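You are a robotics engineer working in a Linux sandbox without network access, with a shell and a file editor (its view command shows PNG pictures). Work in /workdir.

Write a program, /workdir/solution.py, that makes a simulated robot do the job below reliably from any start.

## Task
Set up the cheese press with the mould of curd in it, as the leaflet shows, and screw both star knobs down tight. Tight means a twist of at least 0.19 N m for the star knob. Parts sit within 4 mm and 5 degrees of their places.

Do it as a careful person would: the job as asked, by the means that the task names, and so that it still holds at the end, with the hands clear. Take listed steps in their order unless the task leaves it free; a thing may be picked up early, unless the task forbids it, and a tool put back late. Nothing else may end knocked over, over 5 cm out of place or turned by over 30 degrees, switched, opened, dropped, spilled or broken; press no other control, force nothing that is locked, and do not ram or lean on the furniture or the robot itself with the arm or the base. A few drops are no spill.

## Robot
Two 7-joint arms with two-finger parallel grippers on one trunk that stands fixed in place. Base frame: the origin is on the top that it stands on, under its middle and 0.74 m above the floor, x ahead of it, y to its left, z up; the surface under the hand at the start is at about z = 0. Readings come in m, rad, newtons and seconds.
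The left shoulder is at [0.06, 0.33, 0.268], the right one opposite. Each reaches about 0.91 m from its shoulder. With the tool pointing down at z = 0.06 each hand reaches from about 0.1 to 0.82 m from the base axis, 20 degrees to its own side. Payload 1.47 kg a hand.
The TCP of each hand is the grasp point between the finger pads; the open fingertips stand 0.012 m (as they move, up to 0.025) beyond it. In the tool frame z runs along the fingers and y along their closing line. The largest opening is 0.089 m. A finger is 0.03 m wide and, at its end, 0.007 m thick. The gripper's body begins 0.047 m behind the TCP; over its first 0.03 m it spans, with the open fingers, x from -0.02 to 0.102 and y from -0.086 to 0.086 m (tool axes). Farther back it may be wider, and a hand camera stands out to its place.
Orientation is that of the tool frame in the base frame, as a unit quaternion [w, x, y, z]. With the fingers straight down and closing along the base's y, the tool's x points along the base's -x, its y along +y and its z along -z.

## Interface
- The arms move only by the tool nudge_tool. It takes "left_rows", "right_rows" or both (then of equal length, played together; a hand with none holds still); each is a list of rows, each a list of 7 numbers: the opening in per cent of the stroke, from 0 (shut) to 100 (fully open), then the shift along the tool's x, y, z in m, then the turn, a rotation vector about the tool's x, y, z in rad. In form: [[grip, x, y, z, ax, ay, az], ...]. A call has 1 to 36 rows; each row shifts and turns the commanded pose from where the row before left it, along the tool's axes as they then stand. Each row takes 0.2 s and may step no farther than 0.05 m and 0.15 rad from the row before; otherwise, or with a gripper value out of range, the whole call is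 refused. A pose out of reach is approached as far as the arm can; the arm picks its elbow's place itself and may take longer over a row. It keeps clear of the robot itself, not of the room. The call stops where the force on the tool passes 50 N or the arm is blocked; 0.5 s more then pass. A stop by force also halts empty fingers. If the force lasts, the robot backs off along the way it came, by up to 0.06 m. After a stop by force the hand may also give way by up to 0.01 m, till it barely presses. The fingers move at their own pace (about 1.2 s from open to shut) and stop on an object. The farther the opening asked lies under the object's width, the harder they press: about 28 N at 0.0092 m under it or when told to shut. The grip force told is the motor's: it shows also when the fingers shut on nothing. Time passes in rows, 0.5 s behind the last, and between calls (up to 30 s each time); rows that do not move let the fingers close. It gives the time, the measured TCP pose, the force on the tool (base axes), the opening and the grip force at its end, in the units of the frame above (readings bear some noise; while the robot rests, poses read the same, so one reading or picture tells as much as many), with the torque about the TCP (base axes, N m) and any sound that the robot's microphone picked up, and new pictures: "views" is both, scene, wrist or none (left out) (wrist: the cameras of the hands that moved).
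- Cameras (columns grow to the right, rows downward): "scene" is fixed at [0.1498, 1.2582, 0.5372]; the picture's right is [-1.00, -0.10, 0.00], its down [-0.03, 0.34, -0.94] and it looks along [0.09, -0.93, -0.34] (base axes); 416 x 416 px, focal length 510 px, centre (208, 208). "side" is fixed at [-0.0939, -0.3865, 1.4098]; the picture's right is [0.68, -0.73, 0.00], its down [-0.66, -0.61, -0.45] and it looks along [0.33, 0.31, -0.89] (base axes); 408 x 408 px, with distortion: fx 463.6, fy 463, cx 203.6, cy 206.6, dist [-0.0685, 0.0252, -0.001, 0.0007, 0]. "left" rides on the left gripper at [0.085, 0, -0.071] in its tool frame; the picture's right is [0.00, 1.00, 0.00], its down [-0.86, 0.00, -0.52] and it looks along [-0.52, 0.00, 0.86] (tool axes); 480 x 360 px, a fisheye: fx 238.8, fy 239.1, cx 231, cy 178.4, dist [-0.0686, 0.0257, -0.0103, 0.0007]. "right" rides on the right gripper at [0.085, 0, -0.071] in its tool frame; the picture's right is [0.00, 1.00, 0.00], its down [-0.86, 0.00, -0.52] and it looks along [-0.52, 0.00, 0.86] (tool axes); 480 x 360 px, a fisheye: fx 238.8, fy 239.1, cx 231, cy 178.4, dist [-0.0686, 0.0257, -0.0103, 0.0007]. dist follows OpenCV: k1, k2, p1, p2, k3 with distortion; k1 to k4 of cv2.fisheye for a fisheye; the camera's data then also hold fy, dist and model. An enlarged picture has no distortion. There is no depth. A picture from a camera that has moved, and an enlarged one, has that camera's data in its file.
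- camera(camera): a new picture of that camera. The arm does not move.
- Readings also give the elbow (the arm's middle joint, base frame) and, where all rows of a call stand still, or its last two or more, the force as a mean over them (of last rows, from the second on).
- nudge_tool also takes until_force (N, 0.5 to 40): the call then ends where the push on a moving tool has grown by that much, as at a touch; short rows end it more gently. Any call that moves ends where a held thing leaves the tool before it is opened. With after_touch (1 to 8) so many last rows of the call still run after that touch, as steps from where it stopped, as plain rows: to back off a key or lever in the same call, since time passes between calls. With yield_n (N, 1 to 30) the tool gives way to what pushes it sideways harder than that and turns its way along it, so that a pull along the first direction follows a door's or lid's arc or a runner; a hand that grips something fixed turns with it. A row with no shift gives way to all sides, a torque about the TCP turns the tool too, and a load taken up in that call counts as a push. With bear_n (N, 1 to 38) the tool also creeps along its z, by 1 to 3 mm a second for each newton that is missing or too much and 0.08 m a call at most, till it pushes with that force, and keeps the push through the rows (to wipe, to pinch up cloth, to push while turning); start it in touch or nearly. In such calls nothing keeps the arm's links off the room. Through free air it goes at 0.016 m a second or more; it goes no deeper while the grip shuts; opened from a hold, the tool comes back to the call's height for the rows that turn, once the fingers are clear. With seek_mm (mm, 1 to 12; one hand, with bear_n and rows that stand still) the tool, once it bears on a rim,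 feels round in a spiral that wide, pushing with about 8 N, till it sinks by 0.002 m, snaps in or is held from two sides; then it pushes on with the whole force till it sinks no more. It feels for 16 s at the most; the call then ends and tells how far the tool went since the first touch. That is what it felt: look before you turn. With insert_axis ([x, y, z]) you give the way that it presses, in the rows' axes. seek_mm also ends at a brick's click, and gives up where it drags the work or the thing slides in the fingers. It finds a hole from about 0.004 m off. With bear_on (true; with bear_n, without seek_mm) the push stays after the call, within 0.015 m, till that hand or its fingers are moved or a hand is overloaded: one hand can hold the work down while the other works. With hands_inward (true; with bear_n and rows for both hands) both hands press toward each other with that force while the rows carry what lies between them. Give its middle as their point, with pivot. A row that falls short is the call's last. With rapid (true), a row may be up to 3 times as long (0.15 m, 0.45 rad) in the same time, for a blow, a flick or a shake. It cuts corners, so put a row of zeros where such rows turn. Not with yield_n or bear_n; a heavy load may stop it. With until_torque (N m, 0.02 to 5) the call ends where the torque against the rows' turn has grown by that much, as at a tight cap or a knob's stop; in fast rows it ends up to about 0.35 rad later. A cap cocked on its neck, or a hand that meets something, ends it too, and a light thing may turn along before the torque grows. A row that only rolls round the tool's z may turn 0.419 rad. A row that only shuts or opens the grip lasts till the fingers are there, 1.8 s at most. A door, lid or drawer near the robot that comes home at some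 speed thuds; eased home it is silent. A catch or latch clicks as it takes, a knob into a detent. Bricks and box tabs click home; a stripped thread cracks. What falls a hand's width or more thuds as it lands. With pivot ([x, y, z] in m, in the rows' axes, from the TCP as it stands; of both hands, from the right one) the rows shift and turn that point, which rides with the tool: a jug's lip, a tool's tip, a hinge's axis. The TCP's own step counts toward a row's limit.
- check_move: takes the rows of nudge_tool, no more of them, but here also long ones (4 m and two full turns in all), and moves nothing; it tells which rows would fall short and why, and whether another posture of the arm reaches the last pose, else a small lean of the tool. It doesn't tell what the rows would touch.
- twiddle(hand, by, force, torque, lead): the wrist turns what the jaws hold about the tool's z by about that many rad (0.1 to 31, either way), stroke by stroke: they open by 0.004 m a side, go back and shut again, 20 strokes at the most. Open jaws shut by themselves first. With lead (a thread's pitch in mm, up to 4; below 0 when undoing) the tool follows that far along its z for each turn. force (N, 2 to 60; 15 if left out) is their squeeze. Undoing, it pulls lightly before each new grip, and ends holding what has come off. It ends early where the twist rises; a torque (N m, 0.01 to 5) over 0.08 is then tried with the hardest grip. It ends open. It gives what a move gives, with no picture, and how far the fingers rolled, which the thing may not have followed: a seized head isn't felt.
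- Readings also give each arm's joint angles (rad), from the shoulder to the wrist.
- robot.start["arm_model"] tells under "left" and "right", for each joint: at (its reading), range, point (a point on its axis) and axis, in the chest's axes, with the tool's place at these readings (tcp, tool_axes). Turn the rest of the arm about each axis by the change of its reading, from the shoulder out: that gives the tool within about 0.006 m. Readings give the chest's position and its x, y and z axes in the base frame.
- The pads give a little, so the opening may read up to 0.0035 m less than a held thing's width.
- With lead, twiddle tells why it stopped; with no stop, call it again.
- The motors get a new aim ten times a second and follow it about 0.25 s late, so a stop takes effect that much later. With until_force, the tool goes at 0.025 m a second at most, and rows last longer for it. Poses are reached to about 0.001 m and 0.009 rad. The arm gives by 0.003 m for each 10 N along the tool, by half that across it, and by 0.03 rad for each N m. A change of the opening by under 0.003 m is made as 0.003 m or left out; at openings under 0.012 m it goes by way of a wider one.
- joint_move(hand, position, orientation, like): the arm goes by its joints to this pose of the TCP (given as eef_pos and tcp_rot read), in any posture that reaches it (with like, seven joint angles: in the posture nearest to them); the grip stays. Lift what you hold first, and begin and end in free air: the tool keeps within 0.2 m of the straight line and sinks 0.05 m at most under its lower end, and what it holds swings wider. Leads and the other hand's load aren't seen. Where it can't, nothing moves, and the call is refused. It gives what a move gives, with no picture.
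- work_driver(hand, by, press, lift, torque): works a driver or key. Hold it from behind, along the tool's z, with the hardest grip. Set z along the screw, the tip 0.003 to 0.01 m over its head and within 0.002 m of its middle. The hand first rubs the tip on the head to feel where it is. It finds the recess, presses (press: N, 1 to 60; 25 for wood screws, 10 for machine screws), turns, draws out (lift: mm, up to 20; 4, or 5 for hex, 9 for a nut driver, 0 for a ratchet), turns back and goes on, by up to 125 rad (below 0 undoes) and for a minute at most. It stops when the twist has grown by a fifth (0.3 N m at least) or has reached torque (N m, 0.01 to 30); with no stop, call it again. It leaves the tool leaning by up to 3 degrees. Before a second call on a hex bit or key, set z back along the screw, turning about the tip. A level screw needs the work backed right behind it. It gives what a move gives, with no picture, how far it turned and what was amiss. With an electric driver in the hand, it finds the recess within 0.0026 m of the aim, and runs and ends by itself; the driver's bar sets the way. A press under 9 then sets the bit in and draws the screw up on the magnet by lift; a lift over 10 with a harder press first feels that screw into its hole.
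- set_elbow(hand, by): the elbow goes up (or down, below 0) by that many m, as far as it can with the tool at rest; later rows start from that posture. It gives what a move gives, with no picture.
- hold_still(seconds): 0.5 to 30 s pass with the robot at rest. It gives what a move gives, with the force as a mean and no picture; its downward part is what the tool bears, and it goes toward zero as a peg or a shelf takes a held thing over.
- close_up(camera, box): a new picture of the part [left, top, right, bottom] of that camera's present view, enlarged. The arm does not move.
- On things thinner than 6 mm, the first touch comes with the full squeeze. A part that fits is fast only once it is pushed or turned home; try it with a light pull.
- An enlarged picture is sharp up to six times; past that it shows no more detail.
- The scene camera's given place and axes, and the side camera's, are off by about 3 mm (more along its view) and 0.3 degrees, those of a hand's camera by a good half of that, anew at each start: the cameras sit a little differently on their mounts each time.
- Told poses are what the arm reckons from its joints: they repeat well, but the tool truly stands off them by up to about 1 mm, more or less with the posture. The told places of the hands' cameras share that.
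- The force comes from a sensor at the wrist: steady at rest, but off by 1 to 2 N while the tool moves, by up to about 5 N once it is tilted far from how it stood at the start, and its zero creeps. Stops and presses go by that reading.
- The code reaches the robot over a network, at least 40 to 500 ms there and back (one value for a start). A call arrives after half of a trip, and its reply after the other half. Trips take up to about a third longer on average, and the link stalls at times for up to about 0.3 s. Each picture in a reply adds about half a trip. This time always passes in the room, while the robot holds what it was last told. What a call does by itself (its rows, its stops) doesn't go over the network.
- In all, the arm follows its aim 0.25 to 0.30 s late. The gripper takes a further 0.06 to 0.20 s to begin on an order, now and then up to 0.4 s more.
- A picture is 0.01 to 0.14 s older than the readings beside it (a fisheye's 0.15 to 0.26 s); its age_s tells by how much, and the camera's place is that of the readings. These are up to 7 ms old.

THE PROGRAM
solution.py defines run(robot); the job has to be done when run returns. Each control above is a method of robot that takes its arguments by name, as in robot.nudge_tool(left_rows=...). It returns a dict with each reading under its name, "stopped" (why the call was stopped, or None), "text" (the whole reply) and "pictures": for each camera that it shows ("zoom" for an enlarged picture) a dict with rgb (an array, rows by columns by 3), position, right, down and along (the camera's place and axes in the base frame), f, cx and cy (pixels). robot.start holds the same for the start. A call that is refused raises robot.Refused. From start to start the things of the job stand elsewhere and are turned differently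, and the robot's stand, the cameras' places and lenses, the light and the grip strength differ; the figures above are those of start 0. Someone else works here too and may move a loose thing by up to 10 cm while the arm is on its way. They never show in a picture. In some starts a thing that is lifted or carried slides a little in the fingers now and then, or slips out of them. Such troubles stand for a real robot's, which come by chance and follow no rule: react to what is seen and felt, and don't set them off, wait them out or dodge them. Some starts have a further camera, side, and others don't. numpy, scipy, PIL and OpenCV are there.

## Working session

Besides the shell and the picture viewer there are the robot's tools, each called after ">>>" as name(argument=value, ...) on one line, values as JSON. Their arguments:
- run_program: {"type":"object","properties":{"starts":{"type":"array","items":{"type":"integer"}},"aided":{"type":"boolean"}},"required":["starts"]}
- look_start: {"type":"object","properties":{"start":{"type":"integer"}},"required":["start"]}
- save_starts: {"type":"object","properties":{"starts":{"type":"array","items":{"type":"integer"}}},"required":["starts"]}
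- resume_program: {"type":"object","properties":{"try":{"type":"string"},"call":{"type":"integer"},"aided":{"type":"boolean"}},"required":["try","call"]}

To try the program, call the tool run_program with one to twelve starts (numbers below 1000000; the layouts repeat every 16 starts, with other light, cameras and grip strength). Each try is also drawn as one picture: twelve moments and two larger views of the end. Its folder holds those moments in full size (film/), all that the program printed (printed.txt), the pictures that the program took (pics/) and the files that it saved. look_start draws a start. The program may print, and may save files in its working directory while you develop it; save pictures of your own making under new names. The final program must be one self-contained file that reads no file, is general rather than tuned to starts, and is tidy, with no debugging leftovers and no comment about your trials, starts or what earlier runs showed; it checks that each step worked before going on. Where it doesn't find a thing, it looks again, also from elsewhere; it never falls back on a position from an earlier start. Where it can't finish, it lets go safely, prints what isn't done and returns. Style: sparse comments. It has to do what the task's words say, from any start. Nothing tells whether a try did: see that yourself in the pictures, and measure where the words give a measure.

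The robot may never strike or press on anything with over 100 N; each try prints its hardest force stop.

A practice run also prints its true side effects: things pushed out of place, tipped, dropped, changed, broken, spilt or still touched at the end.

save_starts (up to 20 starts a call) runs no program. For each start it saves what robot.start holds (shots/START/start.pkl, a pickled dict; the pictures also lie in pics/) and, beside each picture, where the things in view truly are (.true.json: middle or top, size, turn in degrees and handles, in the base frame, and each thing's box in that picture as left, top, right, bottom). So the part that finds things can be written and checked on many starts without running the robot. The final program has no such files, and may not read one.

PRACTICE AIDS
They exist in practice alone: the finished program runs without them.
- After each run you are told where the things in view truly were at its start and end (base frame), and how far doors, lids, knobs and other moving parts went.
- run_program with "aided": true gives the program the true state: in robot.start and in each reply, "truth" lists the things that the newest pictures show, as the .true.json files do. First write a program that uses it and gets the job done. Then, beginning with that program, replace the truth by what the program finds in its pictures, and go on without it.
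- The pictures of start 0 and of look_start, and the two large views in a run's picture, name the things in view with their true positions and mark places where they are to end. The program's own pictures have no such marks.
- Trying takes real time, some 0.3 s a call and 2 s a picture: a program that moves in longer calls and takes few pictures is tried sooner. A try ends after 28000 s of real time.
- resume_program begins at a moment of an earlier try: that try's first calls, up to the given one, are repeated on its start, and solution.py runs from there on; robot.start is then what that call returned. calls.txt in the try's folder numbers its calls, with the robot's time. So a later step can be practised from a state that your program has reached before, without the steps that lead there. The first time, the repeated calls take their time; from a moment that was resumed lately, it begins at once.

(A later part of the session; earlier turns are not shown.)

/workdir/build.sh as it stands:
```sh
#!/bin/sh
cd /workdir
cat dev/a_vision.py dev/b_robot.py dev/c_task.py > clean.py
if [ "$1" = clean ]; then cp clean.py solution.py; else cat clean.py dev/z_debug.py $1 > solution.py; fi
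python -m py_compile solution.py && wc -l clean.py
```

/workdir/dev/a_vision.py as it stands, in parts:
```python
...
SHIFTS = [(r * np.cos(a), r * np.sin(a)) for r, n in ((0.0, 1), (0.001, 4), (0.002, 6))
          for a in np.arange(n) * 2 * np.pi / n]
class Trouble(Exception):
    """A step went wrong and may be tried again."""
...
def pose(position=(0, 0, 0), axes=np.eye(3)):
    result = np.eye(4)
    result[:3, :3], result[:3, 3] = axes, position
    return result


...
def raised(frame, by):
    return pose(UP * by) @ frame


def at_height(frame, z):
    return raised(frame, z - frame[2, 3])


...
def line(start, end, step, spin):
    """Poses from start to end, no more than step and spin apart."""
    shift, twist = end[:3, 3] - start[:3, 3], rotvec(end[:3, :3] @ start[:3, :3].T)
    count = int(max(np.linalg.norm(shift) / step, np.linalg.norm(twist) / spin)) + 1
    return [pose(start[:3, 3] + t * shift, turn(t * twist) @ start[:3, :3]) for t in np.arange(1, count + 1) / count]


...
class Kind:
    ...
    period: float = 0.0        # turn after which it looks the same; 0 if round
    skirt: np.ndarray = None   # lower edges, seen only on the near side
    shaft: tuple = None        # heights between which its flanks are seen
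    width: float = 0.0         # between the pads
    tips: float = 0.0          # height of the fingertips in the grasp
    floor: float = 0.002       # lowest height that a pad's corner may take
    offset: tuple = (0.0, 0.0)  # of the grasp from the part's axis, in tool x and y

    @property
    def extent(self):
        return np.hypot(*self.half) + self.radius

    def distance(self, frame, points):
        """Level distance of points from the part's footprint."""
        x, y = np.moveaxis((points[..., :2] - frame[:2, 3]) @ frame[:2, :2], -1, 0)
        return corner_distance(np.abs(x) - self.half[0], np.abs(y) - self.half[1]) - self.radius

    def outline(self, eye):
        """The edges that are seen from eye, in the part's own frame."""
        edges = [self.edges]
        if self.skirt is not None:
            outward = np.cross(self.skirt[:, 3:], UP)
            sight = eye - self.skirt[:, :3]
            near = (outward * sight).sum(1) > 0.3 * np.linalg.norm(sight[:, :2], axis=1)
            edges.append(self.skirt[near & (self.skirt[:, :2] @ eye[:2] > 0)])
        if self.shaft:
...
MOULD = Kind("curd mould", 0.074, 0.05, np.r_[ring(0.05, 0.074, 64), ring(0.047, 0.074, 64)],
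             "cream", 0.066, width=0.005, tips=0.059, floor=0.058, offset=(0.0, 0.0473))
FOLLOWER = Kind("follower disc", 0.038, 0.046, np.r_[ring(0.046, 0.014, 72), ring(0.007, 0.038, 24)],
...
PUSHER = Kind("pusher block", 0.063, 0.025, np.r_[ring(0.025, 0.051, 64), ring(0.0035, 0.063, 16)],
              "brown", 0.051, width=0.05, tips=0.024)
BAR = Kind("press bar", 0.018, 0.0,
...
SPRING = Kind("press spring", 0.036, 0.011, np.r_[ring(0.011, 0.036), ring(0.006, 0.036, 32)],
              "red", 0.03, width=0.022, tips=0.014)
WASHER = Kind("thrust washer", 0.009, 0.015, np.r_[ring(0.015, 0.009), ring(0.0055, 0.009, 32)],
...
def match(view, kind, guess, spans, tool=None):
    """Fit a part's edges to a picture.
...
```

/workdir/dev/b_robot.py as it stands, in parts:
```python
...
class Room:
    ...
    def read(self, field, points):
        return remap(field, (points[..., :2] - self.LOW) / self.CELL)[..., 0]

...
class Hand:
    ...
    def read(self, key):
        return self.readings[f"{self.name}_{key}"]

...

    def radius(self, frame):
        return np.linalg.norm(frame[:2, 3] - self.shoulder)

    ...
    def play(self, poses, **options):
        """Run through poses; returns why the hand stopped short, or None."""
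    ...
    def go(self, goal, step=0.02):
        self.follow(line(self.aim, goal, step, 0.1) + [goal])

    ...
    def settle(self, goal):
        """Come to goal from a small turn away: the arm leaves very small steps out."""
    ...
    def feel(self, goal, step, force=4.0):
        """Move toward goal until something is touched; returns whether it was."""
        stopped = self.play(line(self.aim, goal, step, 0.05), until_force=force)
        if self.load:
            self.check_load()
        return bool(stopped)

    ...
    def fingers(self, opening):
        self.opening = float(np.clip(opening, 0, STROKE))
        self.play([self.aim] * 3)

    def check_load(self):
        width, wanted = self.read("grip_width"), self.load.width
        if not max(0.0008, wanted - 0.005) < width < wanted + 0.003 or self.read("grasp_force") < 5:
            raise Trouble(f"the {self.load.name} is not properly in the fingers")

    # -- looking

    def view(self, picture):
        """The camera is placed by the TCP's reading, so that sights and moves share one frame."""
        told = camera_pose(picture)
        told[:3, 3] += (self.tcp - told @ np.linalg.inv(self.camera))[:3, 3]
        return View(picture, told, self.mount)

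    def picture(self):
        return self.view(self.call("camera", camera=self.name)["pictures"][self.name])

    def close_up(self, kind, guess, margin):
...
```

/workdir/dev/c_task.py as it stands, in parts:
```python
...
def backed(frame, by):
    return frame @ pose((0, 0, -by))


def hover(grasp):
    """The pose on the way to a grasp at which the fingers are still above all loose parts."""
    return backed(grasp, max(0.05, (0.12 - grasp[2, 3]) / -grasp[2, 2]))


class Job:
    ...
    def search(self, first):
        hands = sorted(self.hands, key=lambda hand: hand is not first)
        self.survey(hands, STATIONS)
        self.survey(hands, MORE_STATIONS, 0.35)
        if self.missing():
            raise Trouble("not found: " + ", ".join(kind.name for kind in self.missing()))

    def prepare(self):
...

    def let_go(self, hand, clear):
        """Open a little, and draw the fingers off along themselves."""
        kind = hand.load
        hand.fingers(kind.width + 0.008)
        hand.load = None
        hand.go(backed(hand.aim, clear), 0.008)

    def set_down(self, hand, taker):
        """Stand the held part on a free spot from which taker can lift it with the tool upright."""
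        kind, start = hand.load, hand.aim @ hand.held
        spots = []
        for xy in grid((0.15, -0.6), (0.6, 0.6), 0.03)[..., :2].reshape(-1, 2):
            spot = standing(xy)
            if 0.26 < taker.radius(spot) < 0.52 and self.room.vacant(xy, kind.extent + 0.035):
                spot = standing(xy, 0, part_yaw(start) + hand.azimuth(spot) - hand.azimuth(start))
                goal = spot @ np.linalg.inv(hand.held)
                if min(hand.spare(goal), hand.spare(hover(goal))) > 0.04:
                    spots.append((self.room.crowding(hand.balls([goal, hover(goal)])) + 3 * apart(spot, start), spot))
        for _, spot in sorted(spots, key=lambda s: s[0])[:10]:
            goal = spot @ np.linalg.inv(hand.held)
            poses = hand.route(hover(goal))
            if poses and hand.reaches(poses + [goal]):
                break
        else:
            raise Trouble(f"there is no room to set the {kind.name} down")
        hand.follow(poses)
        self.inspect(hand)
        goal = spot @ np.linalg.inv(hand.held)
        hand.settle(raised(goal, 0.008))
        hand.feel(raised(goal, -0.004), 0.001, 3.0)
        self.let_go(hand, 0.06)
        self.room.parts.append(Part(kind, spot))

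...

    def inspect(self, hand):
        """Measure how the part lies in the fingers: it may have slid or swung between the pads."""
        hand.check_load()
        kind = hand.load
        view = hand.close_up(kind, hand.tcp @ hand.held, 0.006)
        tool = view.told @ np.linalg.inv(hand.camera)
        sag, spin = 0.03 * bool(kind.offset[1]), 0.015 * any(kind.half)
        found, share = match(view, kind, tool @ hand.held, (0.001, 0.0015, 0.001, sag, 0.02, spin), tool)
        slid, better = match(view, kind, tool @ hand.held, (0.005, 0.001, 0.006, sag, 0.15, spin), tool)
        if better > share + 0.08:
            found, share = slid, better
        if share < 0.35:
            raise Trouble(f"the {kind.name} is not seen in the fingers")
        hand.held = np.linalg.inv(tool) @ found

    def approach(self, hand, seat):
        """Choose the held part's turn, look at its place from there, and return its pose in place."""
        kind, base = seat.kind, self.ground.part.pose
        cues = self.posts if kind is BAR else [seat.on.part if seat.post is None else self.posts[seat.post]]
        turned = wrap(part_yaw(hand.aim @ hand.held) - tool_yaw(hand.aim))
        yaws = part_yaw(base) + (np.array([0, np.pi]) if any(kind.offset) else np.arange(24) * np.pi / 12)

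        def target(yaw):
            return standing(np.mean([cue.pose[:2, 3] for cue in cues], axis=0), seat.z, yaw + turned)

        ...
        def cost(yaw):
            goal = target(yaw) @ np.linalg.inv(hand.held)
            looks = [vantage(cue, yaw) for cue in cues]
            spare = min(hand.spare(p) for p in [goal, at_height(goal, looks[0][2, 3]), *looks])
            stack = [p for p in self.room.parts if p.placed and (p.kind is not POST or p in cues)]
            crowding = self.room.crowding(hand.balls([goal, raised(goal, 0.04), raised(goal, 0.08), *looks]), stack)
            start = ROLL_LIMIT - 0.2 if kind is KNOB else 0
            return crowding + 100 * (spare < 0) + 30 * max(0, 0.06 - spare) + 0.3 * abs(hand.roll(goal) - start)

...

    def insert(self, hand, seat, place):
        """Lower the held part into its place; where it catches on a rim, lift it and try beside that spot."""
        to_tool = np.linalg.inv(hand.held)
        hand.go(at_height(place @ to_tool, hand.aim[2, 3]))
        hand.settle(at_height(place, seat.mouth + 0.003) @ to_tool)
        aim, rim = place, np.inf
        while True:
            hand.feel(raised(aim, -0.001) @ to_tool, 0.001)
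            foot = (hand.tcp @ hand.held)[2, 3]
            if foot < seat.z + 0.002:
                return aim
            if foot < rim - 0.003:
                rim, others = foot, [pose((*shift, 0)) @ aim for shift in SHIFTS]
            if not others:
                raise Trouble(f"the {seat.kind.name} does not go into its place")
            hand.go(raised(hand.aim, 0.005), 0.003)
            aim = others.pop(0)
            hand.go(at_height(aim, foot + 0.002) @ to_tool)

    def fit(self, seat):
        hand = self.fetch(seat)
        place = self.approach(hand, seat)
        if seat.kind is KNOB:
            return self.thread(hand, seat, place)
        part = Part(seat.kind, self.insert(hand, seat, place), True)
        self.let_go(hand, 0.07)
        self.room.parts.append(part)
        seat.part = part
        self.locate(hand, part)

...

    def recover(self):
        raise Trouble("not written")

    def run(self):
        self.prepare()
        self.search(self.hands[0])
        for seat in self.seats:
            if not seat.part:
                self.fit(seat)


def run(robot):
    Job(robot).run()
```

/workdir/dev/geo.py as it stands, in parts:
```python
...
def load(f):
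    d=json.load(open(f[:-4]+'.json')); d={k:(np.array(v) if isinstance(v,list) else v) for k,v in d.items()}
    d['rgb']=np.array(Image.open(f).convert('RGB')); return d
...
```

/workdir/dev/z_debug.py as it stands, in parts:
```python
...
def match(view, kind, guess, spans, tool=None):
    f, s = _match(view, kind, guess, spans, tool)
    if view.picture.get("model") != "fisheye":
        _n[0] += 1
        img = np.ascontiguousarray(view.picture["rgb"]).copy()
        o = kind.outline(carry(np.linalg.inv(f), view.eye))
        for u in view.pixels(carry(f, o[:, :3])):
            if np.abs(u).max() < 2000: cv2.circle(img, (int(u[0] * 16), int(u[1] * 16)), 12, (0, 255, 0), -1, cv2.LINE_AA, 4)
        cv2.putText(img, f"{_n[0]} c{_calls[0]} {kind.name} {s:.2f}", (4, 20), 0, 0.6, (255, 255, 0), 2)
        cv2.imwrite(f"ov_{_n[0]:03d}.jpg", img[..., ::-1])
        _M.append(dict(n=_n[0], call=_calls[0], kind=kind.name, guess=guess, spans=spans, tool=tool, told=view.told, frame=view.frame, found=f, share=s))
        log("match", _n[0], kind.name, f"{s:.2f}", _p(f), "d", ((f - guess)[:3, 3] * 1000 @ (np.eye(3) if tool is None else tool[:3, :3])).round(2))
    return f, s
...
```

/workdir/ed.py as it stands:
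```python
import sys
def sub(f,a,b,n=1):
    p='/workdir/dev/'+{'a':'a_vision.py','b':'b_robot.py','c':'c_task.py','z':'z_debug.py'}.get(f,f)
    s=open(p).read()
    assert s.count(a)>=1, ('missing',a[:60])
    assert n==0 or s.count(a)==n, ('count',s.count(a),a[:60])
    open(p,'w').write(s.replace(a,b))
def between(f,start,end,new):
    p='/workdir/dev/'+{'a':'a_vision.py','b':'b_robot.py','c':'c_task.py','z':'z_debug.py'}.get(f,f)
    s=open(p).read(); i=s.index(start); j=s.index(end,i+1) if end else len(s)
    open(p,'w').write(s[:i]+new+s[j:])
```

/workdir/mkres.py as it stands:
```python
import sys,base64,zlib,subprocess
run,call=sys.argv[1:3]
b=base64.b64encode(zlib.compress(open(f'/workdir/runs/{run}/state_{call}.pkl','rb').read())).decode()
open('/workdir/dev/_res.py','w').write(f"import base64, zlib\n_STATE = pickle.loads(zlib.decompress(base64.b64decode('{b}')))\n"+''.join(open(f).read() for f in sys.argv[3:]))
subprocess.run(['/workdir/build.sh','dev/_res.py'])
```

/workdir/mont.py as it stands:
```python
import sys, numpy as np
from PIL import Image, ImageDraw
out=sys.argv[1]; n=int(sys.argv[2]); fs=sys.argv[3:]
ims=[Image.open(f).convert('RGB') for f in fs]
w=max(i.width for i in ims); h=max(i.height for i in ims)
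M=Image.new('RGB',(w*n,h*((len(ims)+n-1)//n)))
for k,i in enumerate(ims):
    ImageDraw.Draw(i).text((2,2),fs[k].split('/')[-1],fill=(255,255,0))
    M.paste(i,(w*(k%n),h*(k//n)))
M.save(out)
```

```bash
cd /workdir && cut -c1-230 runs/019_start3/log.txt | sed -n '/mount/,$p' | grep -v "match .* post" | head -70; tail -5 runs/019_start3/calls.txt | cut -c1-400; grep -n -A12 "FITTED curd" runs/015_start3/log.txt | cut -c1-200
```

```text
[146 228s] mount left [-1.6318  0.9658 -3.5527] [ 1.6861  0.2778 -0.5572]
[147 230s] elbow [-0.888 -0.654  1.538  1.724  0.658  1.473  1.431] [-1.012 -0.262  1.915  1.758  0.255  1.307  1.712] err [ 0.3  0.4 -0.7] rot [3. 3. 1.] F [-0.1 -0.2  0.1] w 0.0297 gf 0.1
[151 235s] match 26 whey dish 0.92 [400.71 185.37   0.    10.41   0.  ] d [4.87 1.03 0.  ]
[154 240s] settle err [-0.1  0.1 -0.1] rot [ 1. -2. -0.] F [-0.3 -0.4  0.4] w 0.0168 gf 0.2
[155 242s] feel False foot [355.1  147.1   35.8  -49.54   0.23] err [-0.4  0.4  0.2] rot [ 4. -2. -1.] F [-0.6 -0.1  0.4] w 0.0168 gf 0.1
[156 244s] fingers 0 err [-0.3  0.5  0.1] rot [ 2. -1. -1.] F [-0.4 -0.2  0.6] w 0.0048 gf 26.8
[158 249s] TOOK left whey dish lean 0 held [  0.5194 -59.5     35.8074] q [-1.285  0.785  1.878  2.564 -0.873  1.075  0.358]
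[159 250s] elbow [-1.285  0.785  1.878  2.564 -0.873  1.075  0.358] [-2.021  0.281  2.569  2.627 -0.218  0.768 -0.141] err [-0.4 -0.6 -0.2] rot [ 1.  2. -2.] F [-0.3 -0.3 -1.3] w 0.0048 gf 26.1
[162 254s] match 27 press base 0.93 [ 406.22 -117.42    0.    171.69    0.  ] d [0.46 0.18 0.  ]
[163 254s] match 28 whey dish 0.79 [330.7  -46.93 249.63  51.51   0.63] d [-0.01 -0.31  0.05]
[163 254s] match 29 whey dish 0.79 [330.77 -47.09 249.83  51.51   0.78] d [ 0.08 -0.16 -0.14]
[163 254s] held [  0.5115 -59.8096  35.8603] axis [-0.0036 -0.0075 -1.    ] err [-0.1 -0.5 -0.1] rot [-2.  2. -4.] F [-0.4 -0.2 -1.1] w 0.0048 gf 26.9
[165 261s] settle err [0.2 0.  0.1] rot [-0. -2. -1.] F [-0.4 -0.3 -1.3] w 0.0048 gf 26.4
[166 264s] feel False foot [ 406.96 -117.47   30.14   51.55    0.22] err [ 0.5 -0.1  1. ] rot [ 2. -3. -2.] F [-0.2 -0.6 -0.5] w 0.0048 gf 26.2
[167 265s] fingers 0.013 err [0.3 0.9 0.5] rot [-6.  1. -2.] F [-0.3 -0.3  0.6] w 0.0129 gf 0.1
[169 268s] match 30 whey dish 0.86 [ 406.76 -118.     30.     51.64    0.  ] d [ 0.54 -0.58  0.  ]
[169 268s] === FITTED whey dish [ 406.76 -118.     30.     51.64    0.  ] rel base [-0.6165  0.4969 30.    ]
[173 283s] unwind left [-1.431 -0.927  0.073  2.424  0.056  1.646  1.487]
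[194 312s] mount right [-1.207   1.0369 -0.3612] [ 0.4976  2.931  -0.6599]
[198 319s] match 38 curd mould 0.90 [ 386.45 -447.93    0.      0.      0.  ] d [-0.36  0.44  0.  ]
[203 327s] settle err [0.3 0.2 0.1] rot [ 0.  0. -0.] F [-0.2  0.4  0.4] w 0.0227 gf 0.1
[204 329s] feel False foot [ 362.2  -489.6    83.5   -30.02    0.  ] err [-0.6 -0.7 -0.1] rot [ 0.  0. -0.] F [-0.2  0.3  0.3] w 0.0227 gf 0.0
[205 331s] fingers 0 err [-0.5 -0.8  0.1] rot [ 0.  0. -0.] F [ 0.  -0.3  0.6] w 0.0048 gf 26.5
[207 335s] TOOK right curd mould lean 0 held [  0.0117 -47.3     83.7   ] q [-0.915 -0.344  0.431  2.611  0.183  0.853 -0.105]
[210 340s] match 39 whey dish 0.93 [ 406.48 -118.36   30.     51.64    0.  ] d [-0.27 -0.36  0.  ]
[211 340s] match 40 curd mould 0.76 [327.54 -61.26 247.09  21.74   1.88] d [-0.7   2.56  2.64]
[211 340s] match 41 curd mould 0.80 [326.87 -59.92 246.21  21.75   1.43] d [-1.56  1.33  3.52]
[211 340s] held [ -0.6902 -44.741   86.3359] axis [ 0.006  -0.0325 -0.9995] err [-0.5  0.  -0.2] rot [-0. -2.  3.] F [ 0.   0.2 -4.1] w 0.0053 gf 27.4
[213 346s] settle err [-0.1 -0.  -0. ] rot [-0. -2.  0.] F [-0.3  0.2 -4. ] w 0.0053 gf 26.8
[214 352s] feel True foot [ 406.98 -117.5    35.17   21.75    0.24] err [0.2 0.7 0.1] rot [ 2. -4.  1.] F [-0.3  0.5 -2.8] w 0.0053 gf 27.2
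[215 354s] fingers 0.013 err [ 0.2  0.7 -0. ] rot [-0. -6.  1.] F [-0.3  0.3  0. ] w 0.0129 gf 0.0
[217 357s] match 42 curd mould 0.94 [ 406.34 -116.96   34.5    21.71    0.  ] d [-0.14  1.39  0.  ]
[217 357s] === FITTED curd mould [ 406.34 -116.96   34.5    21.71    0.  ] rel base [-0.0569 -0.4638 34.5   ]
[220 364s] unwind right [-1.663 -0.956  0.195  2.424  0.159  1.662  1.335]
[224 373s] match 43 follower disc 0.93 [147.04 102.82   0.     0.     0.  ] d [-0.36 -0.64  0.  ]
[225 375s] settle err [-0.1 -0.2 -0.2] rot [-0.  2. -0.] F [-0.3 -0.4  1. ] w 0.0361 gf 0.1
[226 378s] feel False foot [147.   102.2   41.7  -75.05   0.16] err [-0.  -0.6 -0.3] rot [-0.  3. -1.] F [-0.2 -0.4  0.7] w 0.0361 gf 0.1
[227 380s] fingers 0.006 err [-0.  -0.5 -0.3] rot [-3.  2. -1.] F [ 0.1 -0.2  1. ] w 0.0176 gf 28.2
[229 383s] STOP nudge_tool stopped in row 3 (left hand): the held thing left the tool; the commanded pose is now the measured one
[229 383s] TROUBLE the left hand stopped: stopped in row 3 (left hand): the held thing left the tool; the commanded pose is now the measured one
Traceback (most recent call last):
  File "solution.py", line 1161, in run
    try: job.run()
         ~~~~~~~^^
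  File "solution.py", line 1074, in run
    self.fit(seat)
    ~~~~~~~~^^^^^^
  File "solution.py", line 1118, in f
    r = g(self, *a, **k); after(self, r, *a, **k); return r
  File "solution.py", line 1118, in f
    r = g(self, *a, **k); after(self, r, *a, **k); return r
  File "solution.py", line 1048, in fit
    hand = self.fetch(seat)
  File "solution.py", line 1118, in f
    r = g(self, *a, **k); after(self, r, *a, **k); return r
  File "solution.py", line 970, in fetch
    self.take(hand, part, *way)
    ~~~~~~~~~^^^^^^^^^^^^^^^^^^
  File "solution.py", line 1118, in f
    r = g(self, *a, **k); after(self, r, *a, **k); return r
  File "solution.py", line 911, in take
    hand.go(hover(hand.aim), 0.01)
    ~~~~~~~^^^^^^^^^^^^^^^^^^^^^^^
  File "solution.py", line 580, in go
    self.follow(line(self.aim, goal, step, 0.1) + [goal])
    ~~~~~~~~~~~^^^^^^^^^^^^^^^^^^^^^^^^^^^^^^^^^^^^^^^^^^
  File "solution.py", line 576, in follow
    raise Trouble(f"the {self.name} hand stopped: {stopped}")
<run_path>.Trouble: the left hand stopped: stopped in row 3 (left hand): the held thing left the tool; the commanded pose is now the measured one
[229 383s] end
225 375.1 s nudge_tool
226 377.6 s nudge_tool
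227 379.6 s nudge_tool
228 381.4 s nudge_tool
229 382.6 s nudge_tool
104:[220 360s] === FITTED curd mould [ 404.5  -116.43   34.09   21.95    0.  ] rel base [ 1.5475 -0.6762 34.0873]
105-[223 367s] unwind right [-1.569 -0.941  0.147  2.426  0.119  1.651  1.398]
106-[227 376s] match 42 follower disc 0.91 [146.03 103.     0.     0.     0.  ] d [ 0.16 -0.65  0.  ]
107-[230 381s] settle err [-0.2 -0.1  0.1] rot [-1. -1.  1.] F [-0.4 -0.3  0.7] w 0.0361 gf 0.0
108-[231 383s] feel False foot [146.2  102.9   41.8  -74.89   0.16] err [ 0.2 -0.1 -0.2] rot [ 0. -3.  2.] F [-0.1 -0.4  0.6] w 0.0361 gf 0.0
109-[232 385s] fingers 0.006 err [ 0.2 -0.1 -0.1] rot [-1. -2. -6.] F [-0.5 -0.5  0.9] w 0.0176 gf 27.9
110-[234 389s] TOOK left follower disc lean 0 cost 0.0 held [-0.2029 -0.     41.8995] q [ 0.648 -0.81   0.632  2.932  0.538  0.984 -0.52 ]
111-[237 393s] match 43 curd mould 1.00 [ 404.33 -117.15   34.09   21.95    0.  ] d [-0.17 -0.72  0.  ]
112-[238 393s] match 44 follower disc 0.82 [352.65 -48.41 250.47  21.72   0.33] d [0.78 0.59 0.04]
113-[238 393s] match 45 follower disc 0.82 [352.69 -48.44 250.5   21.72   0.36] d [0.83 0.58 0.01]
114-[238 393s] held [ 0.5784  0.5904 41.9378] axis [-0.004  -0.0012 -1.    ] err [ 0.2 -0.1  0.4] rot [-2.  1. -7.] F [-0.3 -0.2 -0.2] w 0.0176 gf 28.0
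115-[242 402s] settle err [ 0.1  0.1 -0.1] rot [ 0. -1. -2.] F [-0.2 -0.4  0.3] w 0.0176 gf 27.8
116-[243 404s] feel False foot [ 404.87 -116.73  103.06   22.13    0.09] err [ 0.5  0.4 -0. ] rot [ 1. -1. -1.] F [-0.3 -0.4  0.1] w 0.0176 gf 28.0
```

View /workdir/runs/019_start3/film.png

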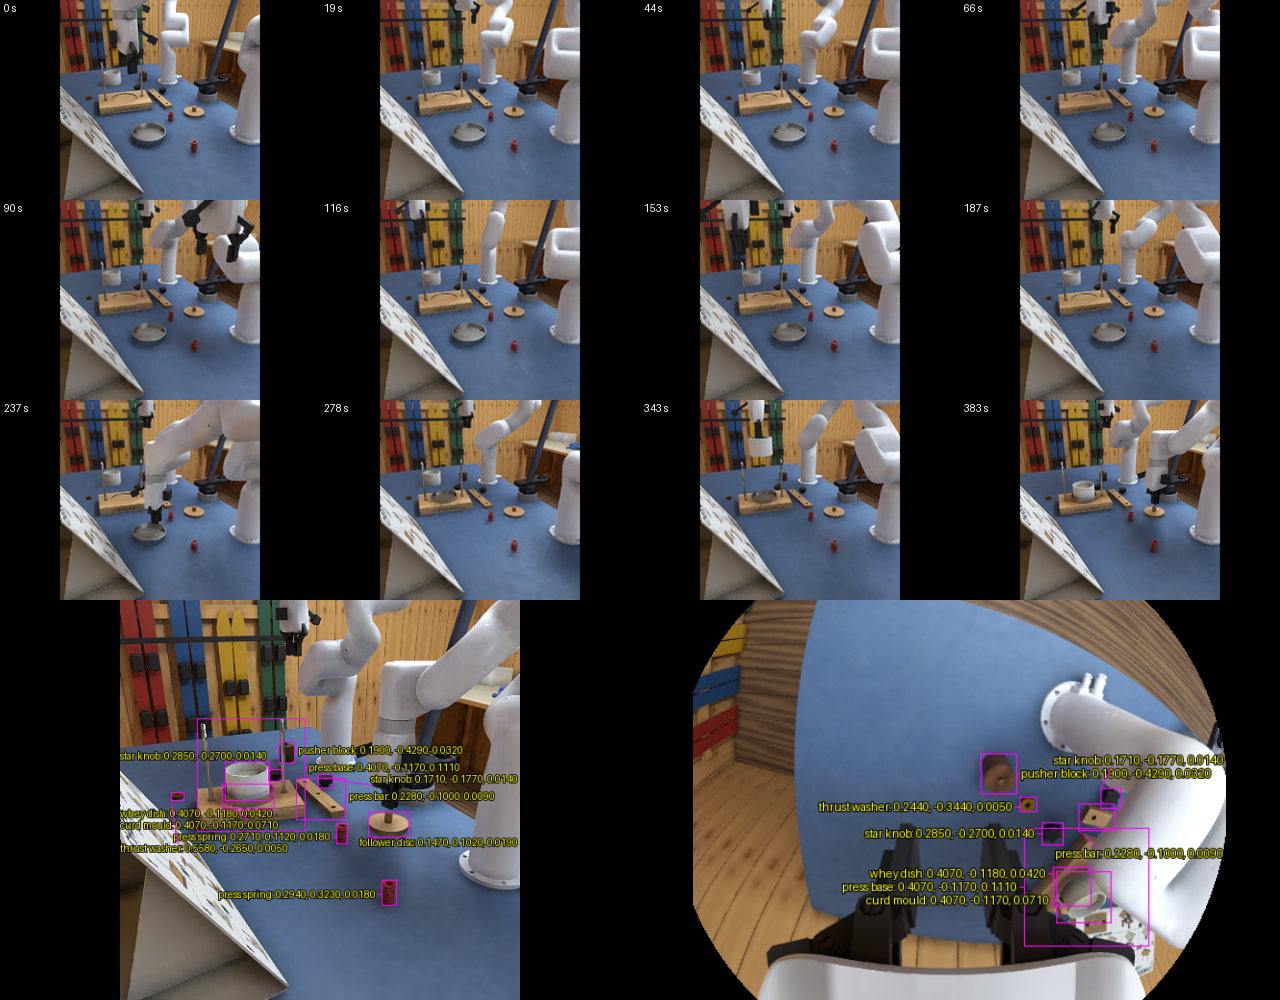

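```bash
cd /workdir && python - <<'E'
from ed import *
between('c','    def recover(self','def run(robot)','''    def recover(self):
        """Empty the hands and lift them clear."""
        for hand in self.hands:
            if hand.load and hand.holds():
                hand.go(hover(hand.aim), 0.01)
                self.set_down(hand, hand)
            elif hand.load:
                hand.let_go()
                hand.play(line(hand.aim, at_height(hand.aim, max(0.3, hand.aim[2, 3])), 0.02, 0.1))

    def run(self):
        self.prepare()
        self.search(self.hands[0])
        for seat in self.seats:
            for _ in range(4):
                try:
                    if not seat.part:
                        self.recover()
                        self.fit(seat)
                except Trouble as trouble:
                    if "not written" in str(trouble):
                        raise
            if not seat.part:
                return


''')
between('b','    def check_load(self','    # -- looking','''    def holds(self):
        width, wanted = self.read("grip_width"), self.load.width
        return max(0.0008, wanted - 0.005) < width < wanted + 0.003 and self.read("grasp_force") > 5

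    def check_load(self):
        if not self.holds():
            raise Trouble(f"the {self.load.name} is not properly in the fingers")

    def let_go(self):
        self.fingers(self.load.width + 0.008)
        self.load = None

''')
between('c','    def let_go(self','    def set_down','')
sub('c','self.let_go(hand, 0.06)','hand.let_go()\n        hand.go(backed(hand.aim, 0.06), 0.008)')
sub('c','self.let_go(hand, 0.07)','hand.let_go()\n        hand.go(backed(hand.aim, 0.07), 0.008)')
E
python mkres.py 019_start3 217
```

```text
1095 clean.py
```

>>> resume_program(try="runs/019_start3", call=217)

```text
start 3: the program ran to its end; ended at 410 s after 36 calls; force stops 0; side effects: w follower is still touched; picture: runs/020_start3/film.png
truly, at the start (base frame, m): press base middle [0.407, -0.117, 0.111], turned 172.0 degrees; whey dish middle [0.4, 0.185, 0.012], turned 132.0 degrees; curd mould middle [0.387, -0.448, 0.037], turned -104.0 degrees; follower disc middle [0.147, 0.103, 0.019], turned -4.0 degrees; pusher block middle [0.19, -0.429, 0.032], turned 33.0 degrees; press bar middle [0.228, -0.1, 0.009], turned -90.0 degrees; press spring middle [0.294, 0.323, 0.018], turned 47.0 degrees; thrust washer middle [0.244, -0.344, 0.005], turned -33.0 degrees; press spring middle [0.271, 0.112, 0.018], turned -84.0 degrees; thrust washer middle [0.558, -0.265, 0.005], turned 0.0 degrees; star knob middle [0.171, -0.177, 0.014], turned 5.0 degrees; star knob middle [0.285, -0.27, 0.014], turned 149.0 degrees; leaflet middle [0.633, 0.225, 0.133], turned -83.0 degrees
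truly, at the end (base frame, m): press base middle [0.407, -0.117, 0.111], turned 172.0 degrees; whey dish middle [0.407, -0.118, 0.042], turned 173.0 degrees; curd mould middle [0.407, -0.117, 0.071], turned -82.0 degrees; follower disc middle [0.361, 0.059, 0.08], turned 32.0 degrees; pusher block middle [0.19, -0.429, 0.032], turned 33.0 degrees; press bar middle [0.228, -0.1, 0.009], turned -90.0 degrees; press spring middle [0.294, 0.323, 0.018], turned 47.0 degrees; thrust washer middle [0.244, -0.344, 0.005], turned -33.0 degrees; press spring middle [0.271, 0.112, 0.018], turned -84.0 degrees; thrust washer middle [0.558, -0.265, 0.005], turned 0.0 degrees; star knob middle [0.171, -0.177, 0.014], turned 5.0 degrees; star knob middle [0.285, -0.27, 0.014], turned 149.0 degrees; leaflet middle [0.633, 0.225, 0.133], turned -83.0 degrees
[238 392s] TROUBLE the follower disc is not seen in the fingers
[243 399s] TROUBLE the follower disc is not seen in the fingers
[248 404s] TROUBLE the follower disc is not seen in the fingers
[253 410s] TROUBLE the follower disc is not seen in the fingers
```

```bash
cd /workdir && cut -c1-230 runs/020_start3/log.txt | head -30; python mont.py m.png 3 runs/020_start3/ov_00[1-6].jpg
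```

```text
[223 366s] unwind right [-1.653 -0.953  0.192  2.424  0.155  1.66   1.34 ]
[227 375s] match 1 follower disc 0.94 [146.83 102.39   0.     0.     0.  ] d [-0.56 -1.06  0.  ]
[230 380s] settle err [ 0.  -0.2 -0.2] rot [ 2.  0. -0.] F [ 0.  -0.5  0.6] w 0.0361 gf 0.1
[231 382s] feel False foot [147.1  102.6   42.2  -74.89   0.16] err [0.3 0.2 0.2] rot [3. 0. 2.] F [-0.3 -0.4  0.6] w 0.0361 gf 0.1
[232 384s] fingers 0.006 err [0.3 0.2 0.2] rot [3. 0. 2.] F [-0.4 -0.4  0.6] w 0.0176 gf 27.9
[234 389s] TOOK left follower disc lean 0 held [ 0.2482 -0.     42.1994] q [ 0.646 -0.803  0.632  2.929  0.536  0.979 -0.511]
[237 392s] match 2 curd mould 1.00 [ 406.48 -117.21   34.5    21.71    0.  ] d [ 0.14 -0.24  0.  ]
[238 392s] match 3 follower disc 0.07 [356.05 -48.46 250.47  21.66   0.36] d [ 0.11 -0.13  0.03]
[238 392s] match 4 follower disc 0.27 [356.29 -48.86 244.8   21.78   7.38] d [ 0.57 -0.08  5.71]
[238 392s] TROUBLE the follower disc is not seen in the fingers
[243 399s] match 5 follower disc 0.07 [359.97  59.51  77.58  31.32   0.39] d [ 0.14 -0.21  0.02]
[243 399s] match 6 follower disc 0.27 [362.44  57.37  77.21  31.38   5.07] d [ 3.4  -0.37  0.37]
[243 399s] TROUBLE the follower disc is not seen in the fingers
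[248 404s] match 7 follower disc 0.06 [359.87  59.22  77.32  31.71   0.19] d [-0.08 -0.11 -0.12]
[248 404s] match 8 follower disc 0.29 [363.21  56.41  76.57  31.72   2.58] d [ 4.28 -0.35  0.63]
[248 404s] TROUBLE the follower disc is not seen in the fingers
[253 410s] match 9 follower disc 0.05 [359.48  59.44  76.87  31.7    0.22] d [-0.02 -0.05 -0.07]
[253 410s] match 10 follower disc 0.29 [362.7   56.81  76.16  31.72   2.92] d [ 4.13 -0.34  0.63]
[253 410s] TROUBLE the follower disc is not seen in the fingers
[253 410s] end
```

View /workdir/m.png

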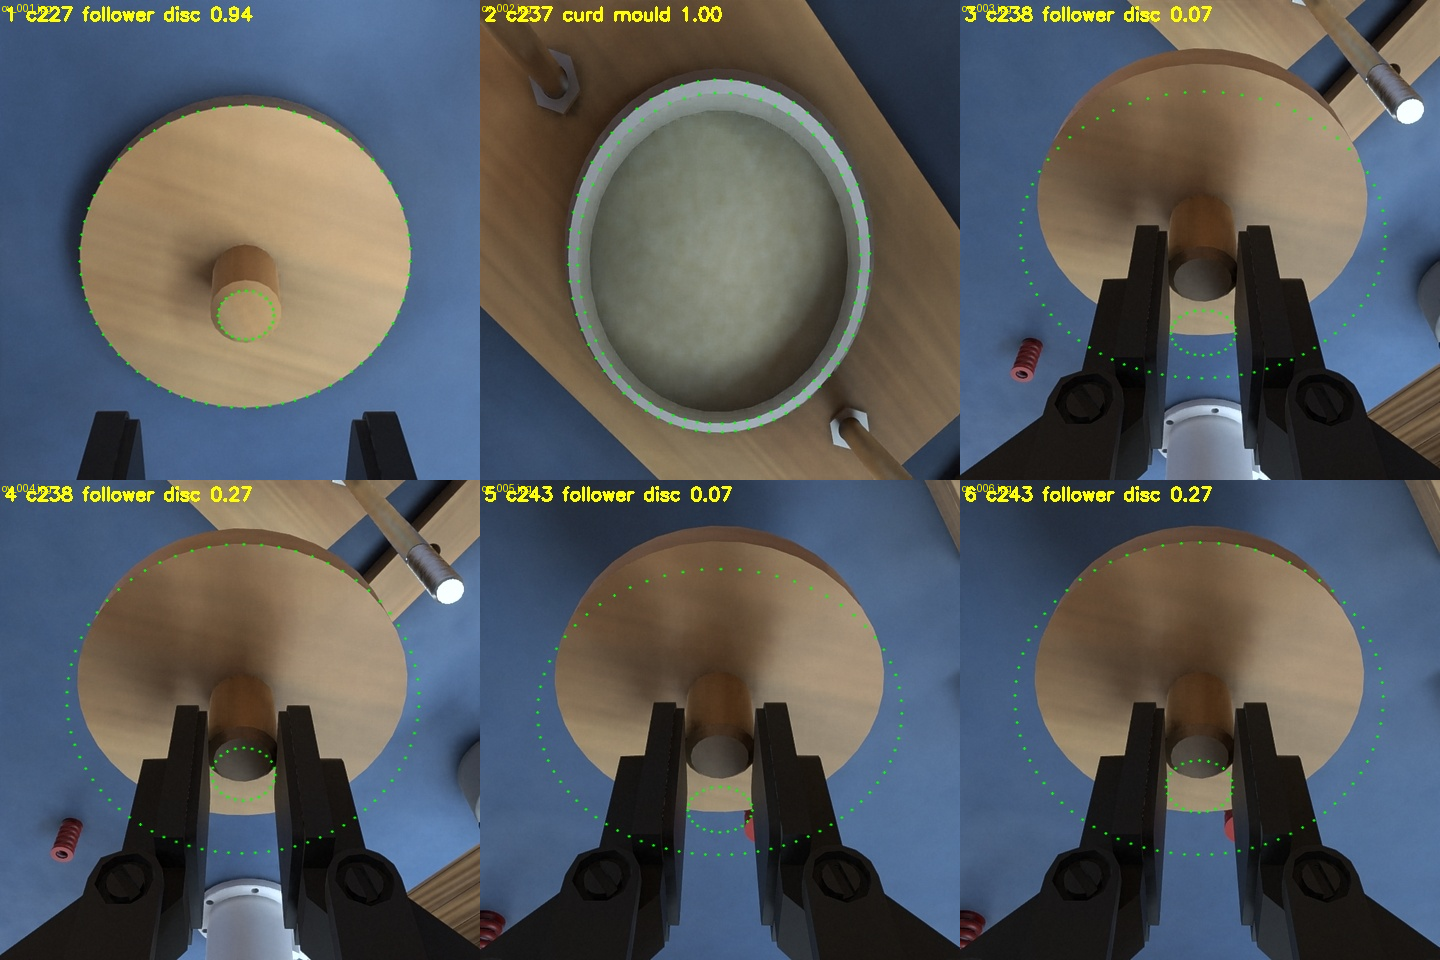

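```bash
cd /workdir && python - <<'E'
from ed import *
between('c','    def inspect(self','    def approach','''    def inspect(self, hand):
        """Measure how the part lies in the fingers: it may have slid or swung between the pads."""
        hand.check_load()
        kind = hand.load
        view = hand.close_up(kind, raised(hand.tcp @ hand.held, -0.004), 0.01)
        tool = view.told @ np.linalg.inv(hand.camera)
        sag, spin = 0.03 * bool(kind.offset[1]), 0.015 * any(kind.half)
        found, share = match(view, kind, tool @ hand.held, (0.001, 0.001, 0.001, sag, 0.02, spin), tool)
        for drop in (0.0, 0.008, 0.016, 0.024):
            guess = raised(tool @ hand.held, -drop)
            slid, better = match(view, kind, guess, (0.005, 0.001, 0.005, sag, 0.15, spin), tool)
            if better > share + 0.08:
                found, share = slid, better
        if share < 0.35:
            raise Trouble(f"the {kind.name} is not seen in the fingers")
        hand.held = np.linalg.inv(tool) @ found

''')
between('c','    def insert(self','    def fit(self','''    def insert(self, hand, seat, place):
        """Lower the held part into its place; where it catches on a rim, lift it and try beside that spot."""
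        hand.go(at_height(hand.bringing(place), hand.aim[2, 3]))
        hand.settle(hand.bringing(at_height(place, seat.mouth + 0.003)))
        aim, rim = place, np.inf
        while True:
            if hand.feel(hand.bringing(raised(aim, -0.001)), 0.001) and hand.foot > seat.z + 0.002:
                self.inspect(hand)
            foot = hand.foot
            if foot < seat.z + 0.002:
                return aim
            if foot < rim - 0.003:
                rim, others = foot, [pose((*shift, 0)) @ aim for shift in SHIFTS]
            if not others:
                raise Trouble(f"the {seat.kind.name} does not go into its place")
            hand.go(raised(hand.aim, 0.005), 0.003)
            aim = others.pop(0)
            hand.go(hand.bringing(at_height(aim, foot + 0.002)))

''')
sub('b','''    def radius(self, frame):''','''    @property
    def foot(self):
        """Height of the held part's foot."""
        return (self.tcp @ self.held)[2, 3]

    def bringing(self, place):
        """The tool pose that puts the held part at place."""
        return place @ np.linalg.inv(self.held)

    def radius(self, frame):''')
sub('c','spot @ np.linalg.inv(hand.held)','hand.bringing(spot)',0)
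sub('c','target(yaw) @ np.linalg.inv(hand.held)','hand.bringing(target(yaw))')
sub('c','width=0.022, tips=0.014' ,'x') if False else None
sub('a','width=0.022, tips=0.014','width=0.022, tips=0.004')
sub('a','width=0.05, tips=0.024','width=0.05, tips=0.013')
sub('a','tips=0.059, floor=0.058','tips=0.054, floor=0.054')
sub('z','''    if view.picture.get("model") != "fisheye":
''','''    if view.picture.get("model") != "fisheye" and not (tool is not None and spans[0] > 0.002 and s < 0.5):
''')
E
python mkres.py 019_start3 217
```

```text
1106 clean.py
```

>>> resume_program(try="runs/019_start3", call=217)

```text
start 3: the program ran to its end; ended at 851 s after 268 calls; force stops 0; side effects: none; picture: runs/021_start3/film.png
truly, at the start (base frame, m): press base middle [0.407, -0.117, 0.111], turned 172.0 degrees; whey dish middle [0.4, 0.185, 0.012], turned 132.0 degrees; curd mould middle [0.387, -0.448, 0.037], turned -104.0 degrees; follower disc middle [0.147, 0.103, 0.019], turned -4.0 degrees; pusher block middle [0.19, -0.429, 0.032], turned 33.0 degrees; press bar middle [0.228, -0.1, 0.009], turned -90.0 degrees; press spring middle [0.294, 0.323, 0.018], turned 47.0 degrees; thrust washer middle [0.244, -0.344, 0.005], turned -33.0 degrees; press spring middle [0.271, 0.112, 0.018], turned -84.0 degrees; thrust washer middle [0.558, -0.265, 0.005], turned 0.0 degrees; star knob middle [0.171, -0.177, 0.014], turned 5.0 degrees; star knob middle [0.285, -0.27, 0.014], turned 149.0 degrees; leaflet middle [0.633, 0.225, 0.133], turned -83.0 degrees
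truly, at the end (base frame, m): press base middle [0.407, -0.117, 0.111], turned 172.0 degrees; whey dish middle [0.407, -0.118, 0.042], turned 173.0 degrees; curd mould middle [0.407, -0.117, 0.071], turned -82.0 degrees; follower disc middle [0.407, -0.118, 0.103], turned 18.0 degrees; pusher block middle [0.408, -0.118, 0.129], turned 112.0 degrees; press bar middle [0.407, -0.117, 0.159], turned 172.0 degrees; press spring middle [0.319, -0.105, 0.186], turned -7.0 degrees; thrust washer middle [0.32, -0.105, 0.208], turned 22.0 degrees; press spring middle [0.494, -0.13, 0.186], turned -130.0 degrees; thrust washer middle [0.494, -0.13, 0.208], turned 22.0 degrees; star knob middle [0.171, -0.177, 0.014], turned 5.0 degrees; star knob middle [0.285, -0.27, 0.014], turned 149.0 degrees
[318 560s] TROUBLE the right hand stopped: stopped in row 5 (right hand): the held thing left the tool; the commanded pose is now the measured one
[453 810s] TROUBLE the star knob has moved
[462 821s] TROUBLE the star knob has moved
[473 836s] TROUBLE the star knob has moved
[485 850s] TROUBLE the star knob has moved
```

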